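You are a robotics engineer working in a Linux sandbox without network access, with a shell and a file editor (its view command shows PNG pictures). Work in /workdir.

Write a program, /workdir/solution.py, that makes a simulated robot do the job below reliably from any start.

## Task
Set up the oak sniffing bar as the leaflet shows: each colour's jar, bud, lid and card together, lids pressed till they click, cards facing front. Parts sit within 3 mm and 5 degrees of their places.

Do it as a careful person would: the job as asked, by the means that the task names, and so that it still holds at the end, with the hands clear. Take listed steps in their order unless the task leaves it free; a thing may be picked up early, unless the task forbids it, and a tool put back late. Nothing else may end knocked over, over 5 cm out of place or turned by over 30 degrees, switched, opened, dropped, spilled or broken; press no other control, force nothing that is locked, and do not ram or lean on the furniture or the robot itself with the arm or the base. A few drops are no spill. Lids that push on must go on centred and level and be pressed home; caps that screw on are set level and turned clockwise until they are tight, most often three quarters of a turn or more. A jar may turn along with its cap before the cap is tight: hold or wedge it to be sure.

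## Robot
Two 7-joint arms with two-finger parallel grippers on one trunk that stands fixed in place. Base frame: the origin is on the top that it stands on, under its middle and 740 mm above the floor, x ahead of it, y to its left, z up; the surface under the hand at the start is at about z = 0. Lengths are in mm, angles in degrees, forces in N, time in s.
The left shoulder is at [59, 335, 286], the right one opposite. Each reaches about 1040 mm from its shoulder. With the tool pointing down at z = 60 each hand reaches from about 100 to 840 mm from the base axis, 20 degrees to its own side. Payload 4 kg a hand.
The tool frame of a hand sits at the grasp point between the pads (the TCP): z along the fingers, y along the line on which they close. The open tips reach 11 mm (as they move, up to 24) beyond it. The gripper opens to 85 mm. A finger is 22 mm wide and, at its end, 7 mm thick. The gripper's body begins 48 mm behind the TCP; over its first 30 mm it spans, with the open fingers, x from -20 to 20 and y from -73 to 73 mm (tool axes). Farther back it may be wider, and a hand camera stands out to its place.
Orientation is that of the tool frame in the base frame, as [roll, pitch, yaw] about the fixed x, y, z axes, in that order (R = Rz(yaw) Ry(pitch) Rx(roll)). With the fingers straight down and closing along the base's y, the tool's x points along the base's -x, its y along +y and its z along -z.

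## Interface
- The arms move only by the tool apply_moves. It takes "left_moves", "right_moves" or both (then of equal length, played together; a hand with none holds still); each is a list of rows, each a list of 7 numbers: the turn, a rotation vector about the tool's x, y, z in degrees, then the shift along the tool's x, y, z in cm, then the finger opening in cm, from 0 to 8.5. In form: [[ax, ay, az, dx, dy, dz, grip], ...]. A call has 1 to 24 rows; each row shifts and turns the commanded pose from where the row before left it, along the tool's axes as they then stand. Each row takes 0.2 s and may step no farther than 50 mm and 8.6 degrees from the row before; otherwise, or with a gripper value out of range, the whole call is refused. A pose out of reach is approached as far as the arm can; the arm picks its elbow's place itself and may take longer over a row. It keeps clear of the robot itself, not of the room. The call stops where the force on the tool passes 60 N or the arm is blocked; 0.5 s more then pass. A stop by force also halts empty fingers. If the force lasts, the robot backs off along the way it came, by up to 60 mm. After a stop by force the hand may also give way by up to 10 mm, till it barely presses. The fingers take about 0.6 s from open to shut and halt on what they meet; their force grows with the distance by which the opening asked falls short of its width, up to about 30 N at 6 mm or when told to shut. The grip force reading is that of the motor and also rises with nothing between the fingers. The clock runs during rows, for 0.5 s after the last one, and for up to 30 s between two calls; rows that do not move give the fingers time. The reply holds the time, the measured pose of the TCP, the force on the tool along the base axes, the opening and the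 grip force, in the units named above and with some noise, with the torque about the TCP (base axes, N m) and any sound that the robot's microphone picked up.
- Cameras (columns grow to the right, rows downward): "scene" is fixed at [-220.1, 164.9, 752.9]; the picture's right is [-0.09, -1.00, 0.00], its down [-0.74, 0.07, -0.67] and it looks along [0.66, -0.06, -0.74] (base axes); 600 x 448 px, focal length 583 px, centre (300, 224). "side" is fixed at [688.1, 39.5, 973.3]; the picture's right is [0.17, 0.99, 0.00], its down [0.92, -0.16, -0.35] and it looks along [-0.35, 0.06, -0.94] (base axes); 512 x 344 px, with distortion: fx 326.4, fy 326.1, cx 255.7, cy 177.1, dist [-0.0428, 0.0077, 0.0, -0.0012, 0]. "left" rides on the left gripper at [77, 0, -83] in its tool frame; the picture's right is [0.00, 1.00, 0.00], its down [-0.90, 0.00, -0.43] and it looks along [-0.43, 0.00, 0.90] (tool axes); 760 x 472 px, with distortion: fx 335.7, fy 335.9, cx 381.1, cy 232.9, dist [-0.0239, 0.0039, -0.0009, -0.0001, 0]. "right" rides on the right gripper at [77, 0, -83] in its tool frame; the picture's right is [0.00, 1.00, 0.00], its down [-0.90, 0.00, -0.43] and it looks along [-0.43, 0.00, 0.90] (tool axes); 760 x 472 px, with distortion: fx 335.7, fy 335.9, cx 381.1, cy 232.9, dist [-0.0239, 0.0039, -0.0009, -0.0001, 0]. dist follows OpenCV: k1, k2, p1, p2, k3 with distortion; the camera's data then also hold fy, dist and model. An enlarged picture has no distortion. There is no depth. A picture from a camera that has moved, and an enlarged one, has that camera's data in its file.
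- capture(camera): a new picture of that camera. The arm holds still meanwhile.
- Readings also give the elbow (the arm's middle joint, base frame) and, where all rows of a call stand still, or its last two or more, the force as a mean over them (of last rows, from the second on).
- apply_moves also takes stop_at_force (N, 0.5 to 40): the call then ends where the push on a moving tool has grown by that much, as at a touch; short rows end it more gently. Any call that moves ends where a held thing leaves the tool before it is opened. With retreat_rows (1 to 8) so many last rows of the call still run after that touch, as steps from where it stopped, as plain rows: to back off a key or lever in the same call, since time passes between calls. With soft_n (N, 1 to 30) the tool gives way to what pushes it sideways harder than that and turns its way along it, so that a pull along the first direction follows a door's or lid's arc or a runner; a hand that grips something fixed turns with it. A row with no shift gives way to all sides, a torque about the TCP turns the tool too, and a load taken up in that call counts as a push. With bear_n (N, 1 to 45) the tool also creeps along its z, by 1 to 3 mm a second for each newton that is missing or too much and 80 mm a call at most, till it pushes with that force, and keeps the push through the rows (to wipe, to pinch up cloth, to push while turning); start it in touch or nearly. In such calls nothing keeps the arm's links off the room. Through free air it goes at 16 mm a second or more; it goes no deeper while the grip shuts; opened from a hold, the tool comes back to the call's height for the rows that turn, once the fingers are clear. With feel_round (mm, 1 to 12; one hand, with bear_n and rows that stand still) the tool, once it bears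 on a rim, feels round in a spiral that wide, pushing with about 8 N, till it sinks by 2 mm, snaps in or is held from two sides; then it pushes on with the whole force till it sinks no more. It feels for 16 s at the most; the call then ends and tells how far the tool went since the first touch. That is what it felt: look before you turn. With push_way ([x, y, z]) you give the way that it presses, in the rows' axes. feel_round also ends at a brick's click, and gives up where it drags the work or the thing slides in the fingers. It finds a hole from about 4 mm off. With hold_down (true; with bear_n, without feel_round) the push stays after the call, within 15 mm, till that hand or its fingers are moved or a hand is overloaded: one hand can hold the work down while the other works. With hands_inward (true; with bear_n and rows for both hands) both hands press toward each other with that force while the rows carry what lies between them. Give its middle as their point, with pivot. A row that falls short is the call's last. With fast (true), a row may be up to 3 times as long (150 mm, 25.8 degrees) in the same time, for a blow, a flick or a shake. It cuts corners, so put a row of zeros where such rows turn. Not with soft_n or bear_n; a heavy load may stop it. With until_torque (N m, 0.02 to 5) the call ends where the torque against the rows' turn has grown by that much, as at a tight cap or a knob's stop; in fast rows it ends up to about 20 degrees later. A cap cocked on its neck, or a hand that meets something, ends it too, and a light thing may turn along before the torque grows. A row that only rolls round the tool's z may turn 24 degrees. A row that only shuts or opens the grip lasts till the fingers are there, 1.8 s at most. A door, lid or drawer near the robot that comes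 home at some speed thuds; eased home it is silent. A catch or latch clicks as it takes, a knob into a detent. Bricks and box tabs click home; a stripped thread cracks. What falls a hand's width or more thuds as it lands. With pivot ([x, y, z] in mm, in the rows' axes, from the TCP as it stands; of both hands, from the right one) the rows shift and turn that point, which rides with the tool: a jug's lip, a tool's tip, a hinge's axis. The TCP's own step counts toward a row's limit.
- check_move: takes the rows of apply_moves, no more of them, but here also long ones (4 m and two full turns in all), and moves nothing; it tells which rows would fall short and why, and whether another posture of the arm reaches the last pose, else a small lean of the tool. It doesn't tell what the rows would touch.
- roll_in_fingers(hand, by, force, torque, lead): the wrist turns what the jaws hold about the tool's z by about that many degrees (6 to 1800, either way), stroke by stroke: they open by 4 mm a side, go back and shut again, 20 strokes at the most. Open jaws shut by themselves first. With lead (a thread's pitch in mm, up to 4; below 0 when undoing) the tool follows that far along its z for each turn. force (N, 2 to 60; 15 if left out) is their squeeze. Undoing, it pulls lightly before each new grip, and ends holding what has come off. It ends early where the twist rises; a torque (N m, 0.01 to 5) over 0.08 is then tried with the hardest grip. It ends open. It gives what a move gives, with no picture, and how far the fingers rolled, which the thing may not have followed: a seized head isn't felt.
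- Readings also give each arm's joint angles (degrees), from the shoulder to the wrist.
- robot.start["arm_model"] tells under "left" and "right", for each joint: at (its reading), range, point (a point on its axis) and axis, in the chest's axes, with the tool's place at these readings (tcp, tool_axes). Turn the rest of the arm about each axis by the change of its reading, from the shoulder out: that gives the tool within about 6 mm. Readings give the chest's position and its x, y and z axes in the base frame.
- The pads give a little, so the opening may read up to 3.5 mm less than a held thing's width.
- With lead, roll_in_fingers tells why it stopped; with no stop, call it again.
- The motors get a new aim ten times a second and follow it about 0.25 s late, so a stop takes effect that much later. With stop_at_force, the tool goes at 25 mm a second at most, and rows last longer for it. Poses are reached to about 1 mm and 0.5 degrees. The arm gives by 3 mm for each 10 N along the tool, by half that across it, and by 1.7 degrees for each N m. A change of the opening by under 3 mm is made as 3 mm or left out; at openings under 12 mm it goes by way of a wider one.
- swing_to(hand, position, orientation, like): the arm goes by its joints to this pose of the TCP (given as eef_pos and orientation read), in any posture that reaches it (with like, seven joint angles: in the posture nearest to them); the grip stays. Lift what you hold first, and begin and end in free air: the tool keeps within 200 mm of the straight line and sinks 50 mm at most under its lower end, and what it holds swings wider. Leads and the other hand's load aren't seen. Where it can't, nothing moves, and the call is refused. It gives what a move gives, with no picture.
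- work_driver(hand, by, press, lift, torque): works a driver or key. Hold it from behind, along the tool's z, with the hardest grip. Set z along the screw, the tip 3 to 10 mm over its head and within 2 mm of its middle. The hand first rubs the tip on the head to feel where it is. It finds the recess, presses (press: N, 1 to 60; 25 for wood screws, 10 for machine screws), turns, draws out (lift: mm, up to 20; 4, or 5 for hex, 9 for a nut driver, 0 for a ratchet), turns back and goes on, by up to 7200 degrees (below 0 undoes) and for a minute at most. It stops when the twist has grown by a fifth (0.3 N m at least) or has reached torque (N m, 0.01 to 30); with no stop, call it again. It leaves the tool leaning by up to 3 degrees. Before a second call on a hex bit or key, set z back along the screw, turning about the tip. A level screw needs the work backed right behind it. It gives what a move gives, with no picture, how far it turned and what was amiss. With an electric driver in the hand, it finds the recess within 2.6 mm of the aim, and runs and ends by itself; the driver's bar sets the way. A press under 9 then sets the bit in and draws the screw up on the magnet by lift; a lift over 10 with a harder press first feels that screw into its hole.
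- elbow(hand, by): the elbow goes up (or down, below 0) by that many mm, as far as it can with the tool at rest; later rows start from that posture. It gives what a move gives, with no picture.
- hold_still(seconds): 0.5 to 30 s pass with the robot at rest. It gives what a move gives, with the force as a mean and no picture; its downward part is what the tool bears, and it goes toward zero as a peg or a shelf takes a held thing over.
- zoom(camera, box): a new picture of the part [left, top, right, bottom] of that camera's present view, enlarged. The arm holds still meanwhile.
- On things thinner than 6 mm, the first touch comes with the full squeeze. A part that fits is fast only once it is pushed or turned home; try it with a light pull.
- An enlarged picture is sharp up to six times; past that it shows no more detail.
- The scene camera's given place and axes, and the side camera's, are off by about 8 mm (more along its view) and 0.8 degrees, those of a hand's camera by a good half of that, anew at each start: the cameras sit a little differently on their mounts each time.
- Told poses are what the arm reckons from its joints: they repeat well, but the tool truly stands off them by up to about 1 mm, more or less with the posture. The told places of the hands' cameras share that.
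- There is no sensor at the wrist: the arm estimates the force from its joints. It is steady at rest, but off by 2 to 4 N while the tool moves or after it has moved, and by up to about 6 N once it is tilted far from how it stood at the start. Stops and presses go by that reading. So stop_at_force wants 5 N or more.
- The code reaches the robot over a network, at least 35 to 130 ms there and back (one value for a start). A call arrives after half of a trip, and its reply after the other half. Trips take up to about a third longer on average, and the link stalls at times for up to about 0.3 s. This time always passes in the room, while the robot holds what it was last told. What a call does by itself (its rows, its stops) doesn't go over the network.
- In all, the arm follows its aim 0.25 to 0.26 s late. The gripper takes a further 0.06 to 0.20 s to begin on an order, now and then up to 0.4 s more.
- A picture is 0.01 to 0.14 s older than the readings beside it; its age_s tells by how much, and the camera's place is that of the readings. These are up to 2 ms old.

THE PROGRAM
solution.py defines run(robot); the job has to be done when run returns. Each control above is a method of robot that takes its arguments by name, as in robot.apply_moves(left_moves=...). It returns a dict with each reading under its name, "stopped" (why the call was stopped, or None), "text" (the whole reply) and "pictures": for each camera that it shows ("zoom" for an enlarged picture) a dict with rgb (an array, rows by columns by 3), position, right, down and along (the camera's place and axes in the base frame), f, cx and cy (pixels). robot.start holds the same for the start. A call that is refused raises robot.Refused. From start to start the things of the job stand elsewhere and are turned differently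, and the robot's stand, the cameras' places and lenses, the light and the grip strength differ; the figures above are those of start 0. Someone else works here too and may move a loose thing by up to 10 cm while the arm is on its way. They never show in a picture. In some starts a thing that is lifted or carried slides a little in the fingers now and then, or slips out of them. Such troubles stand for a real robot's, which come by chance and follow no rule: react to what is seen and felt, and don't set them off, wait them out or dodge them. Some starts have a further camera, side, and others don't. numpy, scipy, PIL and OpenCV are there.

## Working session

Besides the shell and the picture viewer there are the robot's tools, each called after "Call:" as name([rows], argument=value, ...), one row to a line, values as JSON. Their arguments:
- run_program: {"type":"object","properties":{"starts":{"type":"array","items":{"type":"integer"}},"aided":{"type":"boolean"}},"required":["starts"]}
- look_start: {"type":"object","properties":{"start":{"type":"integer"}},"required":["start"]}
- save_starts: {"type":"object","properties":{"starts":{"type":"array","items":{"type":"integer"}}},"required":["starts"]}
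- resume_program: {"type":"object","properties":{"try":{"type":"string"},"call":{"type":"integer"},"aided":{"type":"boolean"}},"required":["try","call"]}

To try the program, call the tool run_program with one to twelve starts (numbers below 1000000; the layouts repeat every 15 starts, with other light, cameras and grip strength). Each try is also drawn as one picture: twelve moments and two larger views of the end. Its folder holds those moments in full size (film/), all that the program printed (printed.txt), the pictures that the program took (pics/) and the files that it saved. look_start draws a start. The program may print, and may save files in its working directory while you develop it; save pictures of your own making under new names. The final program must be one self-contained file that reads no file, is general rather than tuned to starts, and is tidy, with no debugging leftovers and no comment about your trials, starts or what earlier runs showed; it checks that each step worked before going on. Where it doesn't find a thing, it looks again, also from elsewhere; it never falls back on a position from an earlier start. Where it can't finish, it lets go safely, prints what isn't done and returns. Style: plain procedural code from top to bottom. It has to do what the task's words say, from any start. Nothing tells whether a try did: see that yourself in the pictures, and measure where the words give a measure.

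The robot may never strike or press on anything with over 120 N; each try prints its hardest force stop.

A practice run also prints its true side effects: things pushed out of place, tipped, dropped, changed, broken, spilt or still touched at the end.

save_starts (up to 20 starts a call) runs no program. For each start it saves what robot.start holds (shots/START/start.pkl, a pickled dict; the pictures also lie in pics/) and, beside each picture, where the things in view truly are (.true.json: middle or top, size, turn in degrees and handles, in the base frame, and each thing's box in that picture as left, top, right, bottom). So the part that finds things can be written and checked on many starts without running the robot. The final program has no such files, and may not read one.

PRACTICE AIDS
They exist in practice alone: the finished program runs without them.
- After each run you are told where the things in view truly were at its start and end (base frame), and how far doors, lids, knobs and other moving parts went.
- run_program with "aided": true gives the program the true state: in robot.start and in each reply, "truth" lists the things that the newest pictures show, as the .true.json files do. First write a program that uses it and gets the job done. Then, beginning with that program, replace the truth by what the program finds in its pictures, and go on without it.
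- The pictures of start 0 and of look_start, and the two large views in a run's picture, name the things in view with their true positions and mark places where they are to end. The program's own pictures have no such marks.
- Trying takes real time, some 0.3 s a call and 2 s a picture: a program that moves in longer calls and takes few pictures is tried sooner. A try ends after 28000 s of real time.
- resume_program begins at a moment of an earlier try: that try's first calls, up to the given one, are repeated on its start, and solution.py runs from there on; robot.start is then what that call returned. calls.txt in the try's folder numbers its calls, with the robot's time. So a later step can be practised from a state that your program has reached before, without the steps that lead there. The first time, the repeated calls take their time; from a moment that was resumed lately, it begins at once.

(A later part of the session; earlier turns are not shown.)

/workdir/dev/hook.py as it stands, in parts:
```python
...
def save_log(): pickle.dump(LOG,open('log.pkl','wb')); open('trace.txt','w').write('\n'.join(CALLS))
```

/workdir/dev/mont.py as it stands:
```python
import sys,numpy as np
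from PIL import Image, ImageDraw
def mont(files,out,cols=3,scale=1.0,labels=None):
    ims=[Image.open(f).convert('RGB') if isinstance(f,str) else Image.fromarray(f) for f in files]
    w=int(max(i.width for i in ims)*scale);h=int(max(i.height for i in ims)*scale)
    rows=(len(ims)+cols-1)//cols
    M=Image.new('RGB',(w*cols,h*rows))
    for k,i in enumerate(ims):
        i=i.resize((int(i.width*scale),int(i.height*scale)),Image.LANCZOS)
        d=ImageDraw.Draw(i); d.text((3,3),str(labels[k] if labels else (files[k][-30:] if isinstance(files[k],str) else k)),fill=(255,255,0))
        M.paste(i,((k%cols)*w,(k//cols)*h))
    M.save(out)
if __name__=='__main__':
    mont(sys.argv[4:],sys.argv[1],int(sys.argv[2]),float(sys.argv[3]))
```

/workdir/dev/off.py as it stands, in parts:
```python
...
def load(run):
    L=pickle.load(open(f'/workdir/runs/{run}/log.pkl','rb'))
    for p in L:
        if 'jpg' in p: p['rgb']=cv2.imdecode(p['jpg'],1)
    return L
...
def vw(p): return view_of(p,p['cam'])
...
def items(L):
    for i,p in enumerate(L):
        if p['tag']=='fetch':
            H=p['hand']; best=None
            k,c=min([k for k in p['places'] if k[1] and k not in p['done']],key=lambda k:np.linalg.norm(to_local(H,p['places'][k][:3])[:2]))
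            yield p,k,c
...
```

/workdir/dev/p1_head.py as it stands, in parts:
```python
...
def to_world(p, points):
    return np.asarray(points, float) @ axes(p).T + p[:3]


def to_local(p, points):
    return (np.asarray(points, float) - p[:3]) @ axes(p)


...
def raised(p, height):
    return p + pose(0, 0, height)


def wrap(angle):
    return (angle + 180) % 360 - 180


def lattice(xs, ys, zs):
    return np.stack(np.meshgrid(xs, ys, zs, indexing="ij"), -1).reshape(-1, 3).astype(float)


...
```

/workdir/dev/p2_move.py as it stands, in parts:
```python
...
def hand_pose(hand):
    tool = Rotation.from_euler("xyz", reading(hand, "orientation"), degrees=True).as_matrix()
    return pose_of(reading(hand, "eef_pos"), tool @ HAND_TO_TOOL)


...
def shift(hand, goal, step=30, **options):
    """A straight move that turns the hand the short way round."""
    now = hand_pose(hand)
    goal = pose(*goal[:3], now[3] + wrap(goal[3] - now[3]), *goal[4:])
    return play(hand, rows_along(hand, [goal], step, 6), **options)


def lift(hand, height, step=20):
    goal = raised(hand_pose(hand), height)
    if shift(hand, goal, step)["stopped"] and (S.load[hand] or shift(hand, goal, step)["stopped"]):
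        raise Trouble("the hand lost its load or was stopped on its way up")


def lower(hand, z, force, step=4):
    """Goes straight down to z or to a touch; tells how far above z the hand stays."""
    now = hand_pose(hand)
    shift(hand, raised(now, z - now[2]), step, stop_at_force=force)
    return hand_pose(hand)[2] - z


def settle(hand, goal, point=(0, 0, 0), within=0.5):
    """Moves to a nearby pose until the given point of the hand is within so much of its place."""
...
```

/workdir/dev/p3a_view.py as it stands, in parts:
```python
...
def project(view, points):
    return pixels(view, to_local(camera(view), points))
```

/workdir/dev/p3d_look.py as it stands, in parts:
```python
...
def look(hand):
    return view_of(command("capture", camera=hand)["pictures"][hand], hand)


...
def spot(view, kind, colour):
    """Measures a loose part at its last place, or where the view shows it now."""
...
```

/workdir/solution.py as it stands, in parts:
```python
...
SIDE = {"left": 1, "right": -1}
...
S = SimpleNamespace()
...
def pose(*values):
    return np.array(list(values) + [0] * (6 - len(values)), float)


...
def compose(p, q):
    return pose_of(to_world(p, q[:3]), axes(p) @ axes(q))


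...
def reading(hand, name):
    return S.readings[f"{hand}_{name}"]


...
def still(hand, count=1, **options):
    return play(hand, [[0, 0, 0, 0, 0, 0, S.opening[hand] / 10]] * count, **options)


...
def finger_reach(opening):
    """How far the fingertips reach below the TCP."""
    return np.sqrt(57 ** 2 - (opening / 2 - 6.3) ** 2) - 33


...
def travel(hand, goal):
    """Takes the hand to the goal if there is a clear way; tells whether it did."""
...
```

```bash
cd /workdir && cat > dev/x2.py <<'E'

def run(robot):
    S.robot,S.readings,S.clicks=robot,robot.start,0
    S.opening={'right':34,'left':85}; S.load=dict.fromkeys(SIDE); S.places={}; S.done=set(); S.active=h='right'; S.mount=dict.fromkeys(SIDE,pose())
    def go(o,n=2):
        S.opening[h]=o; r=still(h,n); return '%.1f:%.1f/%.1f%s'%(o,reading(h,'finger_gap'),reading(h,'finger_force'),'!' if r['stopped'] else '')
    go(24)
    for o in list(np.repeat([20,19.5,19],4))+list(np.arange(18.5,14,-.5)):
        go(o+3.3); print(go(o),end=' | ')
    save_log()
E
cat dev/p[1-4]*.py dev/hook.py dev/x2.py > solution.py
```

```text
(no output)
```

Call:
resume_program(try="031_start3", call=205)

```text
start 3: the program ran to its end; ended at 342 s after 43 calls; force stops 0; side effects: sb bud purple broken; sb bud purple is still touched; picture: runs/035_start3/film.png
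truly, at the start (base frame, mm): oak jar bar middle [302.0, -53.0, 14.0], turned -64.0 degrees; green sniffing jar middle [-6.0, 116.0, 26.0], turned -29.0 degrees; green bud middle [336.0, -415.0, 14.0], turned 14.0 degrees; green name card middle [528.0, -175.0, 63.0], turned -9.0 degrees; orange sniffing jar middle [136.0, 130.0, 26.0], turned -39.0 degrees; orange bud middle [297.0, -327.0, 14.0], turned 28.0 degrees; orange name card middle [534.0, -138.0, 63.0], turned -9.0 degrees; purple sniffing jar middle [93.0, -53.0, 26.0], turned -45.0 degrees; purple bud middle [316.0, -371.0, 14.0], turned 42.0 degrees; purple name card middle [522.0, -213.0, 63.0], turned -9.0 degrees; green lens lid middle [297.0, 169.0, 8.0], turned -51.0 degrees; orange lens lid middle [53.0, 188.0, 8.0], turned -53.0 degrees; purple lens lid middle [150.0, 260.0, 8.0], turned -56.0 degrees; leaflet middle [509.0, 195.0, 133.0], turned -49.0 degrees; card holder middle [528.0, -177.0, 13.0], turned -9.0 degrees; sample tray middle [316.0, -371.0, 4.0], turned -66.0 degrees
truly, at the end (base frame, mm): oak jar bar middle [302.0, -53.0, 14.0], turned -64.0 degrees; green sniffing jar middle [252.0, 29.0, 41.0], turned -62.0 degrees; green bud middle [252.0, 29.0, 45.0], turned 117.0 degrees; green name card middle [528.0, -175.0, 63.0], turned -9.0 degrees; orange sniffing jar middle [295.0, -56.0, 41.0], turned -102.0 degrees; orange bud middle [299.0, -56.0, 45.0], turned 115.0 degrees; orange name card middle [534.0, -138.0, 63.0], turned -9.0 degrees; purple sniffing jar middle [338.0, -142.0, 41.0], turned -108.0 degrees; purple bud middle [316.0, -371.0, 14.0], turned 44.0 degrees; purple name card middle [522.0, -213.0, 63.0], turned -9.0 degrees; green lens lid middle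 [297.0, 169.0, 8.0], turned -51.0 degrees; orange lens lid middle [53.0, 188.0, 8.0], turned -53.0 degrees; purple lens lid middle [150.0, 260.0, 8.0], turned -56.0 degrees; sample tray middle [316.0, -371.0, 4.0], turned -66.0 degrees; card holder middle [528.0, -177.0, 13.0], turned -9.0 degrees
20.0:20.4/1.4 | 20.0:20.4/1.3 | 20.0:19.6/2.8 | 20.0:19.6/2.1 | 19.5:20.4/1.5 | 19.5:19.6/3.6 | 19.5:19.6/2.6 | 19.5:20.0/2.3 | 19.0:20.0/3.0 | 19.0:14.0/21.8 | 19.0:18.8/0.0 | 19.0:18.8/0.1 | 18.5:18.8/0.1 | 18.0:18.1/0.1 | 17.5:18.1/0.1 | 17.0:17.2/1.0 | 16.5:16.4/1.3 | 16.0:16.4/1.0 | 15.5:16.0/1.3 | 15.0:15.5/2.3 | 14.5:15.3/2.6 |
```

```bash
cd /workdir && python - <<'E'
exec(open('dev/off.py').read())
L2=load('031_start3'); print([p for p in L2 if p['n']==202][0]['mount'].tolist())
E
cat > dev/x2.py <<'E'

def run(robot):
    S.robot,S.readings,S.clicks=robot,robot.start,0
    S.opening={'right':34,'left':85}; S.load=dict.fromkeys(SIDE); S.places={}; S.done=set(); S.active=h='right'; S.mount=dict.fromkeys(SIDE,pose())
    S.mount[h]=np.array(MOUNT)
    def go(o,n=2):
        S.opening[h]=o; r=still(h,n); return '%.1f/%.1f%s'%(reading(h,'finger_gap'),reading(h,'finger_force'),'!' if r['stopped'] else '')
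    def T():
        t=TRUE['purple bud']; return pose(*t['centre'],t['yaw']),t['tilt']
    H=hand_pose(h); home=H.copy(); part='bud','purple'; S.places[part]=pose(316,-371,4,42)
    shift(h,raised(H,29))
    for i,dy in enumerate([0,0,0,1,-1,2,-2]*4):
        for k in range(2):
            v=look(h)
            S.places[part]=P=spot(v,*part)
            goal=pose(*to_world(P,(0,dy,0))[:2],H[2],P[3]+180*round(wrap(H[3]-P[3])/180))
            settle(h,raised(goal,29),within=.3)
        t0,a0=T(); lower(h,goal[2],8); e=to_local(hand_pose(h),t0[:3])
        go(25); go(21.2) ; g=go(21.2); lift(h,22); settle(h,raised(home,22)); look(h); t1,a1=T()
        go(24.4); still(h,2); look(h); t2,a2=T(); go(34)
        d=to_local(t1,t2[:3]); S.places[part]=pose(*t2[:2],4,t2[3])
        print(dy,'e%.1f'%e[1],g,'t',a0,a1,a2,'z%d d %.0f %.0f y%d'%(t1[2]-14,d[0],d[1],wrap(2*(t2[3]-t1[3]))/2))
    save_log()
E
```

```text
[-1.3023891573257758, 0.7689557329514383, 5.747345222293522, -0.20488769390856618, 0.35567982092969697, -0.18134088598502304]
```

```bash
cd /workdir && sed -i 's/np.array(MOUNT)/np.array([-1.302,0.769,5.747,-0.2049,0.3557,-0.1813])/' dev/x2.py && cat dev/p[1-4]*.py dev/hook.py dev/x2.py > solution.py
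```

```text
(no output)
```

Call:
resume_program(try="031_start3", call=205, aided=true)

```text
start 3: the program ran to its end; ended at 786 s after 571 calls; force stops 0; side effects: none; picture: runs/036_start3/film.png
truly, at the start (base frame, mm): oak jar bar middle [302.0, -53.0, 14.0], turned -64.0 degrees; green sniffing jar middle [-6.0, 116.0, 26.0], turned -29.0 degrees; green bud middle [336.0, -415.0, 14.0], turned 14.0 degrees; green name card middle [528.0, -175.0, 63.0], turned -9.0 degrees; orange sniffing jar middle [136.0, 130.0, 26.0], turned -39.0 degrees; orange bud middle [297.0, -327.0, 14.0], turned 28.0 degrees; orange name card middle [534.0, -138.0, 63.0], turned -9.0 degrees; purple sniffing jar middle [93.0, -53.0, 26.0], turned -45.0 degrees; purple bud middle [316.0, -371.0, 14.0], turned 42.0 degrees; purple name card middle [522.0, -213.0, 63.0], turned -9.0 degrees; green lens lid middle [297.0, 169.0, 8.0], turned -51.0 degrees; orange lens lid middle [53.0, 188.0, 8.0], turned -53.0 degrees; purple lens lid middle [150.0, 260.0, 8.0], turned -56.0 degrees; leaflet middle [509.0, 195.0, 133.0], turned -49.0 degrees; card holder middle [528.0, -177.0, 13.0], turned -9.0 degrees; sample tray middle [316.0, -371.0, 4.0], turned -66.0 degrees
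truly, at the end (base frame, mm): oak jar bar middle [302.0, -53.0, 14.0], turned -64.0 degrees; green sniffing jar middle [252.0, 29.0, 41.0], turned -62.0 degrees; green bud middle [252.0, 29.0, 45.0], turned 117.0 degrees; green name card middle [528.0, -175.0, 63.0], turned -9.0 degrees; orange sniffing jar middle [295.0, -56.0, 41.0], turned -102.0 degrees; orange bud middle [299.0, -56.0, 45.0], turned 115.0 degrees; orange name card middle [534.0, -138.0, 63.0], turned -9.0 degrees; purple sniffing jar middle [338.0, -142.0, 41.0], turned -108.0 degrees; purple bud middle [312.0, -371.0, 14.0], turned 32.0 degrees; purple name card middle [522.0, -213.0, 63.0], turned -9.0 degrees; green lens lid middle [297.0, 169.0, 8.0], turned -51.0 degrees; orange lens lid middle [53.0, 188.0, 8.0], turned -53.0 degrees; purple lens lid middle [150.0, 260.0, 8.0], turned -56.0 degrees; sample tray middle [316.0, -371.0, 4.0], turned -66.0 degrees; card holder middle [528.0, -177.0, 13.0], turned -9.0 degrees
0 e0.3 21.6/0.5 t 0 0 0 z22 d -4 12 y-16
0 e0.1 21.1/0.6 t 0 0 0 z22 d 0 0 y1
0 e0.2 21.1/1.0 t 0 0 60 z21 d -6 10 y3
1 e2.4 21.6/1.2 t 60 60 60 z22 d -4 -2 y-6
-1 e0.3 20.0/5.3 t 60 60 120 z21 d 5 7 y-41
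2 e4.2 21.6/0.9 t 120 120 180 z22 d -0 16 y-15
-2 e-1.5 21.6/0.6 t 180 180 180 z22 d -6 6 y7
0 e0.2 21.6/0.2 t 180 180 180 z23 d -6 -0 y-1
0 e-0.2 21.6/0.6 t 180 179 120 z22 d -10 -11 y2
0 e0.2 20.0/2.0 t 120 120 120 z22 d 1 -1 y3
1 e1.5 22.0/0.8 t 120 120 120 z22 d -6 0 y-6
-1 e1.0 21.1/0.9 t 120 120 120 z21 d 1 -1 y1
2 e4.1 21.1/0.6 t 120 120 180 z22 d -4 12 y-25
-2 e-1.4 21.6/0.5 t 180 180 120 z22 d 3 9 y2
0 e0.0 21.6/0.7 t 120 120 120 z22 d -1 1 y-1
0 e0.4 21.6/0.6 t 120 120 120 z22 d 1 1 y0
0 e0.2 22.0/0.3 t 120 120 60 z21 d -0 7 y0
1 e1.5 21.1/1.2 t 60 60 60 z22 d -2 2 y-10
-1 e-0.6 21.6/0.8 t 60 60 60 z22 d 4 31 y-10
2 e2.6 21.6/1.2 t 60 60 60 z21 d -1 1 y4
-2 e-1.2 20.4/2.3 t 60 60 60 z22 d -3 -0 y-6
0 e1.2 21.6/1.8 t 60 59 120 z21 d -3 18 y-7
0 e1.4 21.6/0.6 t 120 120 120 z21 d -3 -2 y-5
0 e1.0 21.1/0.1 t 120 120 120 z0 d 0 0 y0
1 e2.1 21.1/0.1 t 120 120 120 z0 d 0 0 y0
-1 e-0.2 21.1/0.0 t 120 120 120 z0 d 0 0 y0
2 e2.4 21.1/0.2 t 120 120 120 z0 d 0 0 y0
-2 e-1.3 21.1/0.1 t 120 120 120 z0 d 0 0 y0
```

View /workdir/start0/pics/000_scene.png

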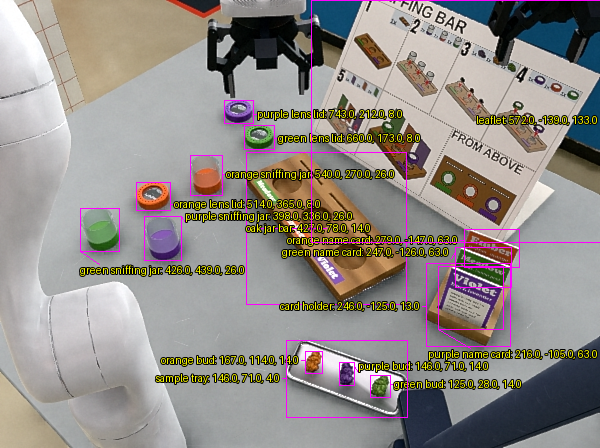

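```bash
cd /workdir && ls start0 start0/pics; python -c "
import json
d=json.load(open('shots/0/pics/000_side.true.json')); print([k for k in d]); print(set(k for t in d['things'] for k in t))"; tail -150 runs/036_start3/trace.txt | sed -n 1,75p | cut -c1-140 | grep -v capture | awk '{$2="";print}' | head -50
```

```text
start0:
pics

start0/pics:
000_left.json
000_left.png
000_right.json
000_right.png
000_scene.json
000_scene.png
000_side.json
000_side.png
['time_s', 'things']
{'centre', 'yaw', 'foot_top_z', 'name', 'tilt', 'box', 'size'}
422  r [ 315.4 -371.4 54.7 -136.5 0.1 -0. ] gap 34.0/0.0 ask 34.0 F[-0.1, 0.2, -0.1]
423  r [ 315.4 -371.4 54.7 -136.5 0.1 -0. ] gap 34.0/0.0 ask 34.0 F[-0.1, 0.2, -0.1]
424  r [ 314.1 -371.7 62.6 -147. 0.1 0.1] gap 34.0/0.1 ask 34.0 F[-1.5, -1.0, -1.2]
425  r [ 313.7 -372.3 62.4 -147. -0.2 -0.3] gap 34.0/0.0 ask 34.0 F[-0.9, -1.1, -1.3]
426  r [ 313.7 -372.3 62.4 -147. -0.2 -0.3] gap 34.0/0.0 ask 34.0 F[-0.9, -1.1, -1.3]
427  r [ 313.8 -371.8 63.3 -147.9 0.1 0.1] gap 34.0/0.1 ask 34.0 F[0.5, -0.9, -0.8]
428  r [ 313.9 -371.8 62.2 -147.9 0. 0.1] gap 33.6/0.2 ask 34.0 F[0.6, -0.5, -1.2]
429  r [ 314.2 -371.4 33.4 -147.9 0.1 0.1] gap 33.6/0.0 ask 34.0 F[-0.3, -0.3, -1.2]
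430  r [ 313.9 -372.2 33.6 -147.9 -0.3 0.4] gap 24.8/0.0 ask 25.0 F[0.2, -0.5, -0.6]
431  r [ 313.8 -372.1 33.7 -147.9 -0.3 0.4] gap 21.6/1.5 ask 21.2 F[0.1, -0.4, -0.3]
432  r [ 313.8 -372.1 33.7 -147.9 -0.3 0.4] gap 21.6/1.8 ask 21.2 F[0.2, -0.5, -0.3]
433  r [ 314.1 -372.2 55.9 -147.9 -0.3 0.4] gap 21.6/1.7 ask 21.2 F[1.0, -1.4, -1.2]
434  r [ 316.4 -371.1 55.2 -136.3 0.1 -0.4] gap 21.6/1.3 ask 21.2 F[-0.2, -1.8, 0.0]
435  r [ 316.4 -371.1 55.2 -136.3 0.1 -0.4] gap 21.6/1.3 ask 21.2 F[-0.2, -1.8, 0.0]
436  r [ 316.4 -371.1 55.2 -136.3 0. -0.3] gap 23.9/0.1 ask 24.4 F[-0.2, -1.8, 0.0]
437  r [ 316.4 -371.1 55.2 -136.3 0. -0.3] gap 23.9/0.0 ask 24.4 F[-0.2, -1.8, -0.1]
438  r [ 316.4 -371.1 55.2 -136.3 0. -0.3] gap 23.9/0.0 ask 24.4 F[-0.2, -1.8, -0.1]
439  r [ 316.4 -371.1 55.2 -136.3 0. -0.3] gap 34.0/0.0 ask 34.0 F[-0.2, -1.7, 0.0]
440  r [ 316.4 -371.1 55.2 -136.3 0. -0.3] gap 34.0/0.0 ask 34.0 F[-0.2, -1.7, 0.0]
441  r [ 303.9 -358.4 61.9 -135.4 0.2 0.2] gap 34.0/0.0 ask 34.0 F[0.5, -1.4, -1.1]
442  r [ 303. -358.1 62.9 -134.9 0. -0.3] gap 34.0/0.1 ask 34.0 F[0.9, -1.7, -1.2]
443  r [ 303.6 -359. 62.5 -135.5 0.2 0.1] gap 34.0/0.1 ask 34.0 F[0.6, -0.3, -0.3]
444  r [ 303.6 -359. 62.5 -135.5 0.2 0.1] gap 34.0/0.1 ask 34.0 F[0.6, -0.3, -0.3]
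445  r [ 302.6 -358.5 62.1 -142.7 -0.4 -0.2] gap 34.0/0.1 ask 34.0 F[1.4, -1.2, 1.1]
446  r [ 302.6 -358.5 62.2 -142.7 -0.1 0.2] gap 34.0/0.0 ask 34.0 F[0.7, -1.7, 0.4]
447  r [ 301.5 -358.3 63.3 -143.2 0.3 0. ] gap 34.0/0.1 ask 34.0 F[0.5, -1.3, -1.3]
448  r [ 302.7 -357.4 62.2 -142.7 -0.1 0.2] gap 34.0/0.0 ask 34.0 F[0.1, -1.3, -1.4]
449  r [ 302.5 -358.3 62.4 -143. 0. -0.2] gap 34.0/0.1 ask 34.0 F[-1.4, -1.7, -0.5]
450  r [ 302.1 -358.3 33.4 -143.1 0. -0.2] gap 34.0/0.1 ask 34.0 F[-1.5, -0.4, -0.6]
451  r [ 302.3 -358.3 33.6 -143.1 0. -0.2] gap 25.2/0.1 ask 25.0 F[-1.5, -0.5, -0.8]
452  r [ 302.3 -358.2 33.6 -143.1 0. -0.2] gap 21.6/0.4 ask 21.2 F[-1.6, -0.5, -0.6]
453  r [ 302.3 -358.2 33.6 -143.1 0. -0.2] gap 21.6/0.6 ask 21.2 F[-1.5, -0.3, -0.6]
454  r [ 302.4 -358.5 56.3 -143.1 0. -0.2] gap 21.6/0.4 ask 21.2 F[-0.9, -1.8, 0.0]
455  r [ 316.2 -370.9 54.9 -136.2 0. -0.3] gap 21.6/0.4 ask 21.2 F[1.3, -0.9, -0.9]
456  r [ 316.2 -370.9 54.9 -136.2 0. -0.3] gap 21.6/0.4 ask 21.2 F[1.3, -0.9, -0.9]
457  r [ 316.1 -370.8 54.9 -136.2 0. -0.2] gap 24.4/0.2 ask 24.4 F[1.2, -1.0, -0.9]
458  r [ 316.1 -370.7 54.9 -136.2 0. -0.2] gap 24.4/0.0 ask 24.4 F[1.2, -0.9, -0.8]
459  r [ 316.1 -370.7 54.9 -136.2 0. -0.2] gap 24.4/0.0 ask 24.4 F[1.2, -0.9, -0.8]
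460  r [ 316.1 -370.7 54.9 -136.2 0. -0.2] gap 34.4/0.1 ask 34.0 F[1.3, -0.9, -1.0]
461  r [ 316.1 -370.7 54.9 -136.2 0. -0.2] gap 34.4/0.1 ask 34.0 F[1.3, -0.9, -1.0]
462  r [ 314.9 -373.2 62.8 -144.8 0.2 0.1] gap 34.4/0.1 ask 34.0 F[0.0, -0.9, -0.2]
463  r [ 314.9 -373.2 62.8 -144.8 0.2 0.1] gap 34.4/0.1 ask 34.0 F[0.0, -0.9, -0.2]
464  r [ 314.9 -373.2 62.6 -144.7 0.2 0.1] gap 34.4/0.0 ask 34.0 F[0.0, -0.9, -0.1]
465  r [ 314.9 -373.1 62.6 -144.7 -0.6 -0.1] gap 34.4/0.0 ask 34.0 F[1.0, -0.3, 0.0]
466  r [ 315.8 -373.7 62.7 -144.7 0.2 0.1] gap 34.4/0.1 ask 34.0 F[1.5, 0.0, 0.7]
467  r [ 315.1 -372.3 61.5 -144.7 0.1 0. ] gap 34.4/0.1 ask 34.0 F[1.1, -0.4, 0.8]
468  r [ 314.6 -373.1 62.5 -144.7 0.2 0.1] gap 34.4/0.1 ask 34.0 F[0.5, -0.7, -0.5]
469  r [ 315.3 -372.9 34.1 -144.6 0.1 0. ] gap 34.4/0.1 ask 34.0 F[1.0, -0.2, -0.7]
470  r [ 315.2 -373. 34.1 -144.7 0.1 0. ] gap 25.2/0.1 ask 25.0 F[1.0, -0.3, -0.7]
471  r [ 315.2 -373. 34.1 -144.7 0.1 0. ] gap 21.1/0.0 ask 21.2 F[1.0, -0.2, -0.7] stopped in row 2 (right han
```

```bash
cd /workdir && cat > /tmp/a.py <<'E'
exec(open('dev/off.py').read())
L=load('036_start3')
def top(p,c,z):
    v=vw(p); S.mount[p['cam']]=p['mount'] if p['mount'] is not None else pose()
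    t=p['truth'][c+' bud']; P=pose(*t['centre'][:2],z,t['yaw'])
    g=np.arange(-25,25,0.15); pts=lattice(g,g,[0]); uv=project(v,to_world(P,pts)).reshape(len(g),len(g),2).astype(np.float32)
    im=cv2.remap(p['rgb'],uv,None,cv2.INTER_CUBIC); n=len(g)
    for y in(-11,11): cv2.line(im,(int(n/2+y/.15),0),(int(n/2+y/.15),500),(255,255,0),1)
    cv2.putText(im,str(p['n']),(5,20),0,.6,(255,255,255))
    return im
Q=[p for p in L if p['n'] in (426,448,464,467,468) or 478<p['n']<486]
print([(p['n'],p['truth']['purple bud']['centre'],p['truth']['purple bud']['yaw'],p['truth']['purple bud']['tilt']) for p in L if 440<p['n']<490])
cv2.imwrite('/tmp/a.png',np.hstack([top(q,'purple',13.5) for q in Q[:5]])[...,::-1])
E
python /tmp/a.py; grep -c "left the" runs/036_start3/trace.txt
```

```text
[(444, [302.0, -360.0, 14.0], 41.0, 120), (456, [315.0, -371.0, 35.0], 44.0, 120), (459, [314.0, -375.0, 14.0], 39.0, 120), (461, [314.0, -375.0, 14.0], 39.0, 120), (463, [314.0, -375.0, 14.0], 39.0, 120), (479, [314.0, -374.0, 14.0], 35.0, 120), (482, [314.0, -374.0, 14.0], 35.0, 120), (484, [314.0, -374.0, 14.0], 35.0, 120)]
1
```

View /tmp/a.png

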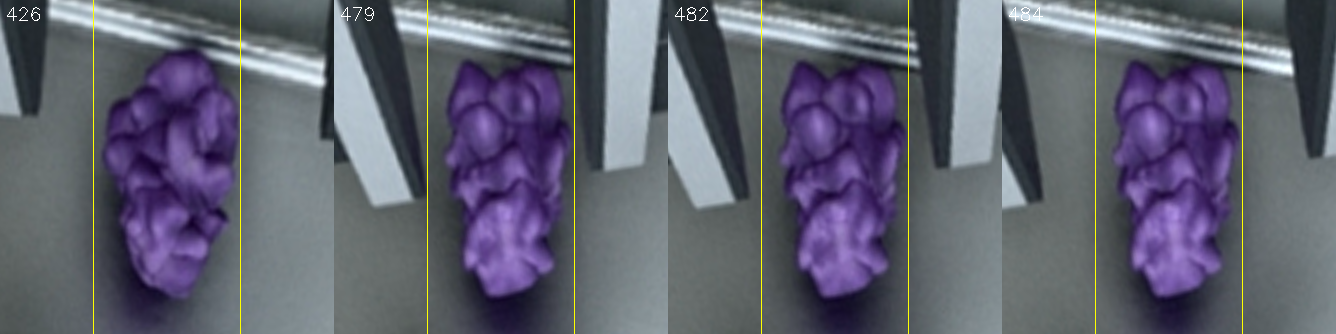

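```bash
cd /workdir && cat > dev/x2.py <<'E'

def run(robot):
    S.robot,S.readings,S.clicks=robot,robot.start,0
    S.opening={'right':34,'left':85}; S.load=dict.fromkeys(SIDE); S.places={}; S.done=set(); S.active=h='right'; S.mount=dict.fromkeys(SIDE,pose())
    def go(o,n=2):
        S.opening[h]=o; r=still(h,n); return '%.1f/%.1f%s'%(reading(h,'finger_gap'),reading(h,'finger_force'),'!' if r['stopped'] else '')
    lift(h,200,40); go(75)
    assert travel(h,pose(297,169,230,200))
    settle(h,pose(297,169,60,200)); lower(h,finger_reach(56)+3,8); go(0); go(62)
    for a in np.arange(56,52.4,-.5):
        for up in (3.3,13):
            out=[]
            for i in range(7): go(a+up); out.append(go(a))
            print(a,up,*out)
    go(70); save_log()
E
cat dev/p[1-4]*.py dev/hook.py dev/x2.py > solution.py
```

```text
(no output)
```

Call:
resume_program(try="031_start3", call=205)

```text
start 3: the program ran to its end; ended at 587 s after 234 calls; force stops 0; side effects: none; picture: runs/037_start3/film.png
truly, at the start (base frame, mm): oak jar bar middle [302.0, -53.0, 14.0], turned -64.0 degrees; green sniffing jar middle [-6.0, 116.0, 26.0], turned -29.0 degrees; green bud middle [336.0, -415.0, 14.0], turned 14.0 degrees; green name card middle [528.0, -175.0, 63.0], turned -9.0 degrees; orange sniffing jar middle [136.0, 130.0, 26.0], turned -39.0 degrees; orange bud middle [297.0, -327.0, 14.0], turned 28.0 degrees; orange name card middle [534.0, -138.0, 63.0], turned -9.0 degrees; purple sniffing jar middle [93.0, -53.0, 26.0], turned -45.0 degrees; purple bud middle [316.0, -371.0, 14.0], turned 42.0 degrees; purple name card middle [522.0, -213.0, 63.0], turned -9.0 degrees; green lens lid middle [297.0, 169.0, 8.0], turned -51.0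 degrees; orange lens lid middle [53.0, 188.0, 8.0], turned -53.0 degrees; purple lens lid middle [150.0, 260.0, 8.0], turned -56.0 degrees; leaflet middle [509.0, 195.0, 133.0], turned -49.0 degrees; card holder middle [528.0, -177.0, 13.0], turned -9.0 degrees; sample tray middle [316.0, -371.0, 4.0], turned -66.0 degrees
truly, at the end (base frame, mm): oak jar bar middle [302.0, -53.0, 14.0], turned -64.0 degrees; green sniffing jar middle [252.0, 29.0, 41.0], turned -62.0 degrees; green bud middle [252.0, 29.0, 45.0], turned 117.0 degrees; green name card middle [528.0, -175.0, 63.0], turned -9.0 degrees; orange sniffing jar middle [295.0, -56.0, 41.0], turned -102.0 degrees; orange bud middle [299.0, -56.0, 45.0], turned 115.0 degrees; orange name card middle [534.0, -138.0, 63.0], turned -9.0 degrees; purple sniffing jar middle [338.0, -142.0, 41.0], turned -108.0 degrees; purple bud middle [316.0, -371.0, 14.0], turned 42.0 degrees; purple name card middle [522.0, -213.0, 63.0], turned -9.0 degrees; green lens lid middle [297.0, 169.0, 8.0], turned -52.0 degrees; orange lens lid middle [53.0, 188.0, 8.0], turned -53.0 degrees; purple lens lid middle [150.0, 260.0, 8.0], turned -56.0 degrees; leaflet middle [509.0, 195.0, 133.0], turned -49.0 degrees; card holder middle [528.0, -177.0, 13.0], turned -9.0 degrees
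56.0 3.3 56.0/0.5 56.0/0.2 56.0/0.1 56.0/0.0 56.0/0.0 56.0/0.1 56.0/0.0
56.0 13 56.0/0.0 56.0/0.0 56.0/0.0 56.0/0.0 56.0/0.1 56.0/0.2 56.0/0.1
55.5 3.3 56.0/0.1 56.0/0.1 56.0/0.0 56.0/0.0 56.0/0.0 56.0/0.0 56.0/0.2
55.5 13 56.0/0.0 56.0/0.1 56.0/0.0 56.0/0.0 56.0/0.1 56.0/0.1 56.0/0.1
55.0 3.3 56.0/3.1 56.0/0.5 56.0/3.6 56.0/0.4 56.0/3.5 56.0/0.1 56.0/3.1
55.0 13 56.0/1.1 56.0/3.6 56.0/0.8 55.6/3.1 56.0/0.5 55.6/3.5 56.0/0.5
54.5 3.3 56.0/3.4 56.0/4.0 55.6/3.5 56.0/4.3 56.0/4.4 56.0/4.7 55.6/3.9
54.5 13 55.6/4.1 55.6/4.0 55.6/4.6 55.6/4.1 55.6/3.9 55.6/4.5 55.6/3.8
54.0 3.3 55.6/20.5 55.6/16.1 55.6/20.0 55.6/16.5 55.6/16.5 55.6/16.4 55.6/16.5
54.0 13 55.6/16.9 55.6/20.7 55.6/20.7 55.6/16.4 55.6/20.9 55.6/20.8 56.0/16.5
53.5 3.3 56.0/16.8 56.0/16.6 56.0/19.5 56.0/20.3 55.6/16.2 55.6/16.2 55.6/16.7
53.5 13 55.6/20.9 55.6/16.7 55.6/16.7 55.6/16.4 55.6/16.2 55.6/16.7 55.6/16.5
53.0 3.3 55.6/20.0 55.6/19.9 55.6/20.4 55.6/20.5 55.6/19.2 55.6/20.2 55.6/20.4
53.0 13 55.6/16.4 55.6/16.9 55.6/20.5 55.6/16.6 55.6/16.3 55.6/16.9 55.6/15.8
52.5 3.3 55.6/20.2 55.6/20.3 56.0/20.3 56.0/20.2 56.0/20.6 56.0/19.7 56.0/20.7
52.5 13 56.0/16.8 56.0/16.6 56.0/16.4 56.0/16.9 56.0/17.1 56.0/16.8 56.0/16.5
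```

```bash
cd /workdir && cat > dev/x2.py <<'E'

def run(robot):
    S.robot,S.readings,S.clicks=robot,robot.start,0
    S.opening={'right':34,'left':85}; S.load=dict.fromkeys(SIDE); S.places={}; S.done=set(); S.active=h='right'; S.mount=dict.fromkeys(SIDE,pose())
    def go(o,n=2):
        S.opening[h]=o; r=still(h,n)
        if r['stopped']: print('!!',o)
        return '%.1f/%.1f'%(reading(h,'finger_gap'),reading(h,'finger_force'))
    def T():
        robot.capture
        for t in robot.capture(camera=h)['truth']:
            if t['name']=='purple bud': return pose(*t['centre'],t['yaw']),t['tilt']
    H=hand_pose(h); home=H.copy()
    shift(h,raised(H,22)); out={}
    t2,a2=T()
    for i,(drop,op) in enumerate([(22,24.4),(22,36),(12,24.4),(6,24.4)]*12):
        goal=pose(*t2[:2],H[2],t2[3]+180*round(wrap(H[3]-t2[3])/180))
        shift(h,raised(hand_pose(h),H[2]+22-hand_pose(h)[2])); settle(h,raised(goal,22),within=.4); lower(h,goal[2],8)
        for a in (23.4,22.3,21.3): go(a+3.2); g=go(a)
        lift(h,22); settle(h,raised(home,drop)); t1,a1=T()
        go(op); t2,a2=T(); go(34)
        d=to_local(t1,t2[:3])
        out.setdefault((drop,op),[]).append('%.0f,%.0f,y%d%s'%(d[0],d[1],wrap(2*(t2[3]-t1[3]))/2,'' if abs(a1-a2)<5 else 'R') if t1[2]>16 else 'miss')
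    for k,v in out.items(): print(k,*v)
    save_log()
E
cat dev/p[1-4]*.py dev/hook.py dev/x2.py > solution.py
```

```text
(no output)
```

Call:
resume_program(try="031_start3", call=205, aided=true)

```text
start 3: the program ran to its end; ended at 1084 s after 836 calls; force stops 0; side effects: none; picture: runs/038_start3/film.png
truly, at the start (base frame, mm): oak jar bar middle [302.0, -53.0, 14.0], turned -64.0 degrees; green sniffing jar middle [-6.0, 116.0, 26.0], turned -29.0 degrees; green bud middle [336.0, -415.0, 14.0], turned 14.0 degrees; green name card middle [528.0, -175.0, 63.0], turned -9.0 degrees; orange sniffing jar middle [136.0, 130.0, 26.0], turned -39.0 degrees; orange bud middle [297.0, -327.0, 14.0], turned 28.0 degrees; orange name card middle [534.0, -138.0, 63.0], turned -9.0 degrees; purple sniffing jar middle [93.0, -53.0, 26.0], turned -45.0 degrees; purple bud middle [316.0, -371.0, 14.0], turned 42.0 degrees; purple name card middle [522.0, -213.0, 63.0], turned -9.0 degrees; green lens lid middle [297.0, 169.0, 8.0], turned -51.0 degrees; orange lens lid middle [53.0, 188.0, 8.0], turned -53.0 degrees; purple lens lid middle [150.0, 260.0, 8.0], turned -56.0 degrees; leaflet middle [509.0, 195.0, 133.0], turned -49.0 degrees; card holder middle [528.0, -177.0, 13.0], turned -9.0 degrees; sample tray middle [316.0, -371.0, 4.0], turned -66.0 degrees
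truly, at the end (base frame, mm): oak jar bar middle [302.0, -53.0, 14.0], turned -64.0 degrees; green sniffing jar middle [252.0, 29.0, 41.0], turned -62.0 degrees; green bud middle [252.0, 29.0, 45.0], turned 117.0 degrees; green name card middle [528.0, -175.0, 63.0], turned -9.0 degrees; orange sniffing jar middle [295.0, -56.0, 41.0], turned -102.0 degrees; orange bud middle [299.0, -56.0, 45.0], turned 115.0 degrees; orange name card middle [534.0, -138.0, 63.0], turned -9.0 degrees; purple sniffing jar middle [338.0, -142.0, 41.0], turned -108.0 degrees; purple bud middle [313.0, -371.0, 14.0], turned 49.0 degrees; purple name card middle [522.0, -213.0, 63.0], turned -9.0 degrees; green lens lid middle [297.0, 169.0, 8.0], turned -51.0 degrees; orange lens lid middle [53.0, 188.0, 8.0], turned -53.0 degrees; purple lens lid middle [150.0, 260.0, 8.0], turned -56.0 degrees; sample tray middle [316.0, -371.0, 4.0], turned -66.0 degrees; card holder middle [528.0, -177.0, 13.0], turned -9.0 degrees
(22, 24.4) -0,10,y-2R 0,0,y0 -6,3,y8 miss -0,1,y0 -1,9,y-2R -4,15,y11R -2,2,y2 -2,1,y6 -11,-6,y-22R -0,11,y0R 0,0,y1
(22, 36) -12,-29,y-4R 0,0,y0 0,0,y-2 miss 3,0,y9R -0,1,y0 -1,1,y-1 -8,-55,y18R 1,1,y0 1,-1,y0 0,0,y0 -1,2,y-3
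(12, 24.4) -1,-1,y0 -1,-0,y0 -0,7,y1R miss -1,3,y-2 0,-1,y0 1,1,y-11 0,-1,y0 -5,2,y-8 -1,-6,y0R miss 1,2,y0
(6, 24.4) -1,-0,y0 -1,-0,y0 -2,1,y-4 -2,1,y0 -2,1,y-1 -1,-0,y-1 -4,-1,y-2 -0,1,y6 -2,2,y-17 -1,1,y1 miss -2,2,y6
```

```bash
cd /workdir && cat > dev/x2.py <<'E'

def run(robot):
    S.robot,S.readings,S.clicks=robot,robot.start,0
    S.opening={'right':34,'left':85}; S.load=dict.fromkeys(SIDE); S.places={}; S.done=set(); S.active=h='right'; S.mount=dict.fromkeys(SIDE,pose())
    def go(o,n=2):
        S.opening[h]=o; r=still(h,n)
        if r['stopped']: print('!!',o)
        return '%.1f'%(reading(h,'finger_force'))
    def T():
        for t in robot.capture(camera=h)['truth']:
            if t['name']=='purple bud': return pose(*t['centre'],t['yaw']),t['tilt']
    H=hand_pose(h); home=H.copy()
    shift(h,raised(H,22)); out={}
    t2,a2=T()
    for i,V in enumerate([(1.5,21,0),(22,20.2,0),(22,21,2.5),(22,21,-3.5)]*12):
        drop,ask,dz=V
        goal=pose(*t2[:2],H[2]+dz,t2[3]+180*round(wrap(H[3]-t2[3])/180))
        shift(h,raised(hand_pose(h),H[2]+22-hand_pose(h)[2])); settle(h,raised(goal,22),within=.4); lower(h,goal[2],8)
        z=hand_pose(h)[2]
        for a in (23,22,21,20.2):
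            if a>=ask: go(a+3.2); g=go(a)
        lift(h,22); settle(h,raised(home,z-H[2]+drop)); t1,a1=T()
        go(ask+3.2); t2,a2=T(); go(34)
        d=to_local(t1,t2[:3])
        out.setdefault(V,[]).append('f%s:%.0f,%.0f,y%d%s'%(g,d[0],d[1],wrap(2*(t2[3]-t1[3]))/2,'' if abs(a1-a2)<5 else 'R') if t1[2]>16 or drop<3 else 'miss')
    for k,v in out.items(): print(k,*v)
    save_log()
E
cat dev/p[1-4]*.py dev/hook.py dev/x2.py > solution.py
```

```text
(no output)
```

Call:
resume_program(try="031_start3", call=205, aided=true)

```text
start 3: the program ran to its end; ended at 1168 s after 891 calls; force stops 0; side effects: none; picture: runs/039_start3/film.png
truly, at the start (base frame, mm): oak jar bar middle [302.0, -53.0, 14.0], turned -64.0 degrees; green sniffing jar middle [-6.0, 116.0, 26.0], turned -29.0 degrees; green bud middle [336.0, -415.0, 14.0], turned 14.0 degrees; green name card middle [528.0, -175.0, 63.0], turned -9.0 degrees; orange sniffing jar middle [136.0, 130.0, 26.0], turned -39.0 degrees; orange bud middle [297.0, -327.0, 14.0], turned 28.0 degrees; orange name card middle [534.0, -138.0, 63.0], turned -9.0 degrees; purple sniffing jar middle [93.0, -53.0, 26.0], turned -45.0 degrees; purple bud middle [316.0, -371.0, 14.0], turned 42.0 degrees; purple name card middle [522.0, -213.0, 63.0], turned -9.0 degrees; green lens lid middle [297.0, 169.0, 8.0], turned -51.0 degrees; orange lens lid middle [53.0, 188.0, 8.0], turned -53.0 degrees; purple lens lid middle [150.0, 260.0, 8.0], turned -56.0 degrees; leaflet middle [509.0, 195.0, 133.0], turned -49.0 degrees; card holder middle [528.0, -177.0, 13.0], turned -9.0 degrees; sample tray middle [316.0, -371.0, 4.0], turned -66.0 degrees
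truly, at the end (base frame, mm): oak jar bar middle [302.0, -53.0, 14.0], turned -64.0 degrees; green sniffing jar middle [252.0, 29.0, 41.0], turned -62.0 degrees; green bud middle [252.0, 29.0, 45.0], turned 117.0 degrees; green name card middle [528.0, -175.0, 63.0], turned -9.0 degrees; orange sniffing jar middle [295.0, -56.0, 41.0], turned -102.0 degrees; orange bud middle [299.0, -56.0, 45.0], turned 115.0 degrees; orange name card middle [534.0, -138.0, 63.0], turned -9.0 degrees; purple sniffing jar middle [338.0, -142.0, 41.0], turned -108.0 degrees; purple bud middle [317.0, -371.0, 21.0], turned -126.0 degrees; purple name card middle [522.0, -213.0, 63.0], turned -9.0 degrees; green lens lid middle [297.0, 169.0, 8.0], turned -51.0 degrees; orange lens lid middle [53.0, 188.0, 8.0], turned -53.0 degrees; purple lens lid middle [150.0, 260.0, 8.0], turned -56.0 degrees; sample tray middle [312.0, -372.0, 4.0], turned -67.0 degrees; card holder middle [528.0, -177.0, 13.0], turned -9.0 degrees
!! 22
(1.5, 21, 0) f1.1:-1,-1,y0 f0.3:-1,-0,y1 f0.6:-1,-0,y0 f1.1:-1,-1,y-1 f1.0:-1,1,y-1 f0.5:1,-1,y-2 f2.7:-1,-1,y0 f0.4:-1,-0,y-1 f1.3:0,0,y-73 f0.5:0,0,y43 f0.2:-1,0,y11 f0.0:0,0,y0
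(22, 20.2, 0) f1.1:1,1,y0 f2.0:-5,6,y9 f3.5:0,0,y0 f1.2:1,1,y-3 f2.8:-1,-1,y0 f3.6:-1,1,y-1 f2.4:-0,1,y0 f3.1:-3,-25,y13 f1.0:0,0,y-32 f0.6:-4,3,y-1 f0.2:0,0,y0 f0.1:0,0,y0
(22, 21, 2.5) f1.2:-1,-10,y3R f0.7:0,33,y0R f0.9:-7,-40,y-19R f1.1:-9,-25,y-31R f0.9:-2,-4,y2 f1.1:2,-45,y36R f1.1:-1,1,y-1 f0.5:-3,40,y-22R f0.1:0,0,y0 f0.1:0,0,y0 f0.0:0,0,y0 f0.1:0,0,y0
(22, 21, -3.5) f0.6:-6,15,y1R f0.0:-3,-55,y3R f1.3:-8,-4,y3 f0.7:-1,8,y-1R f0.7:1,0,y0 f0.0:11,-12,y9R f1.1:0,0,y0 f0.7:21,2,y-7R f0.0:0,0,y0 f0.0:0,0,y44 f0.0:0,0,y0 f0.1:0,0,y0
```

```bash
cd /workdir && cat > dev/x2.py <<'E'

def run(robot):
    S.robot,S.readings,S.clicks=robot,robot.start,0
    S.opening={'right':34,'left':85}; S.load=dict.fromkeys(SIDE); S.places={}; S.done=set(); S.active=h='right'; S.mount=dict.fromkeys(SIDE,pose())
    def go(o,n=2):
        S.opening[h]=o; r=still(h,n)
        if r['stopped']: print('!!',o,COUNT['n'])
        return '%.1f'%(reading(h,'finger_force'))
    def T():
        for t in robot.capture(camera=h)['truth']:
            if t['name']=='purple bud': return pose(*t['centre'],t['yaw']),t['tilt']
    H=hand_pose(h); home=H+pose(150,0,-4)
    shift(h,raised(H,22)); out={}
    t2,a2=T()
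    for i,V in enumerate([(22,20.2,24.3),(22,20.2,36),(27,20.2,60),(22,20.2,28)]*16):
        drop,ask,op=V
        if abs(t2[2]-(14 if i==0 else 10))>1.5: print('odd',t2); break
        goal=pose(*t2[:2],H[2]-4*(i>0),t2[3]+180*round(wrap(H[3]-t2[3])/180))
        shift(h,raised(hand_pose(h),H[2]+22-hand_pose(h)[2])); settle(h,raised(goal,22),within=.4); lower(h,goal[2],8)
        for a in (23,22,21,20.2):
            if a>=ask: go(a+3.2); g=go(a)
        lift(h,22+30*(i==0)); shift(h,raised(home,drop+30*(i==0))); settle(h,raised(home,drop)); t1,a1=T()
        go(op); t2,a2=T(); go(34)
        d=to_local(t1,t2[:3])
        out.setdefault(V,[]).append('f%s:%.0f,%.0f,y%d%s'%(g,d[0],d[1],wrap(2*(t2[3]-t1[3]))/2,'' if abs(a1-a2)<5 else 'R') if t1[2]>16 or drop<3 else 'miss')
    for k,v in out.items(): print(k,*v)
    save_log()
E
cat dev/p[1-4]*.py dev/hook.py dev/x2.py > solution.py
```

```text
(no output)
```

Call:
resume_program(try="031_start3", call=205, aided=true)

```text
start 3: the program ran to its end; ended at 1505 s after 1306 calls; force stops 0; side effects: sb bud purple broken; picture: runs/040_start3/film.png
truly, at the start (base frame, mm): oak jar bar middle [302.0, -53.0, 14.0], turned -64.0 degrees; green sniffing jar middle [-6.0, 116.0, 26.0], turned -29.0 degrees; green bud middle [336.0, -415.0, 14.0], turned 14.0 degrees; green name card middle [528.0, -175.0, 63.0], turned -9.0 degrees; orange sniffing jar middle [136.0, 130.0, 26.0], turned -39.0 degrees; orange bud middle [297.0, -327.0, 14.0], turned 28.0 degrees; orange name card middle [534.0, -138.0, 63.0], turned -9.0 degrees; purple sniffing jar middle [93.0, -53.0, 26.0], turned -45.0 degrees; purple bud middle [316.0, -371.0, 14.0], turned 42.0 degrees; purple name card middle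 [522.0, -213.0, 63.0], turned -9.0 degrees; green lens lid middle [297.0, 169.0, 8.0], turned -51.0 degrees; orange lens lid middle [53.0, 188.0, 8.0], turned -53.0 degrees; purple lens lid middle [150.0, 260.0, 8.0], turned -56.0 degrees; leaflet middle [509.0, 195.0, 133.0], turned -49.0 degrees; card holder middle [528.0, -177.0, 13.0], turned -9.0 degrees; sample tray middle [316.0, -371.0, 4.0], turned -66.0 degrees
truly, at the end (base frame, mm): oak jar bar middle [302.0, -53.0, 14.0], turned -64.0 degrees; green sniffing jar middle [252.0, 29.0, 41.0], turned -62.0 degrees; green bud middle [252.0, 29.0, 45.0], turned 117.0 degrees; green name card middle [528.0, -175.0, 63.0], turned -9.0 degrees; orange sniffing jar middle [295.0, -56.0, 41.0], turned -102.0 degrees; orange bud middle [299.0, -56.0, 45.0], turned 115.0 degrees; orange name card middle [534.0, -138.0, 63.0], turned -9.0 degrees; purple sniffing jar middle [338.0, -142.0, 41.0], turned -108.0 degrees; purple bud middle [461.0, -366.0, 10.0], turned 43.0 degrees; purple name card middle [522.0, -213.0, 63.0], turned -9.0 degrees; green lens lid middle [297.0, 169.0, 8.0], turned -51.0 degrees; orange lens lid middle [53.0, 188.0, 8.0], turned -53.0 degrees; purple lens lid middle [150.0, 260.0, 8.0], turned -56.0 degrees; sample tray middle [316.0, -371.0, 4.0], turned -66.0 degrees; card holder middle [528.0, -177.0, 13.0], turned -9.0 degrees; stock carton middle [827.0, -544.0, 45.0], turned -48.0 degrees
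!! 20.2 67
(22, 20.2, 24.3) f1.3:-5,-25,y-3R miss miss miss miss miss miss miss miss miss miss miss miss miss miss miss
(22, 20.2, 36) f2.6:2,-7,y7R miss miss miss miss miss miss miss miss miss miss miss miss miss miss miss
(27, 20.2, 60) f3.6:-0,1,y-1 miss miss miss miss miss miss miss miss miss miss miss miss miss miss miss
(22, 20.2, 28) miss miss miss miss miss miss miss miss miss miss miss miss miss miss miss miss
```

```bash
cd /workdir && cat > dev/x2.py <<'E'

def run(robot):
    S.robot,S.readings,S.clicks=robot,robot.start,0
    S.opening={'right':34,'left':85}; S.load=dict.fromkeys(SIDE); S.places={}; S.done=set(); S.active=h='right'; S.mount=dict.fromkeys(SIDE,pose())
    def go(o,n=2):
        S.opening[h]=o; r=still(h,n)
        return '%.1f/%.1f'%(reading(h,'finger_gap'),reading(h,'finger_force'))
    lift(h,100,40); go(4)
    for pitch in (0,25):
        P=pose(338.5,-142,67,-150,pitch)
        def at(d): return compose(raised(P,-d+11*np.sin(np.radians(pitch))),pose(0,0,finger_reach(16)))
        shift(h,at(-40)); settle(h,at(-5))
        for d in (3,5,6,7,8,10,12,14,17,20,24,28):
            go(4); settle(h,at(d)); shift(h,at(d)); g=go(30,4); print(d,'%.1f'%(at(0)[2]-hand_pose(h)[2]),g,np.round(reading(h,'ft_force')).astype(int),end=' | ')
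        go(4); lift(h,60); print()
    save_log()
E
cat dev/p[1-4]*.py dev/hook.py dev/x2.py > solution.py
```

```text
(no output)
```

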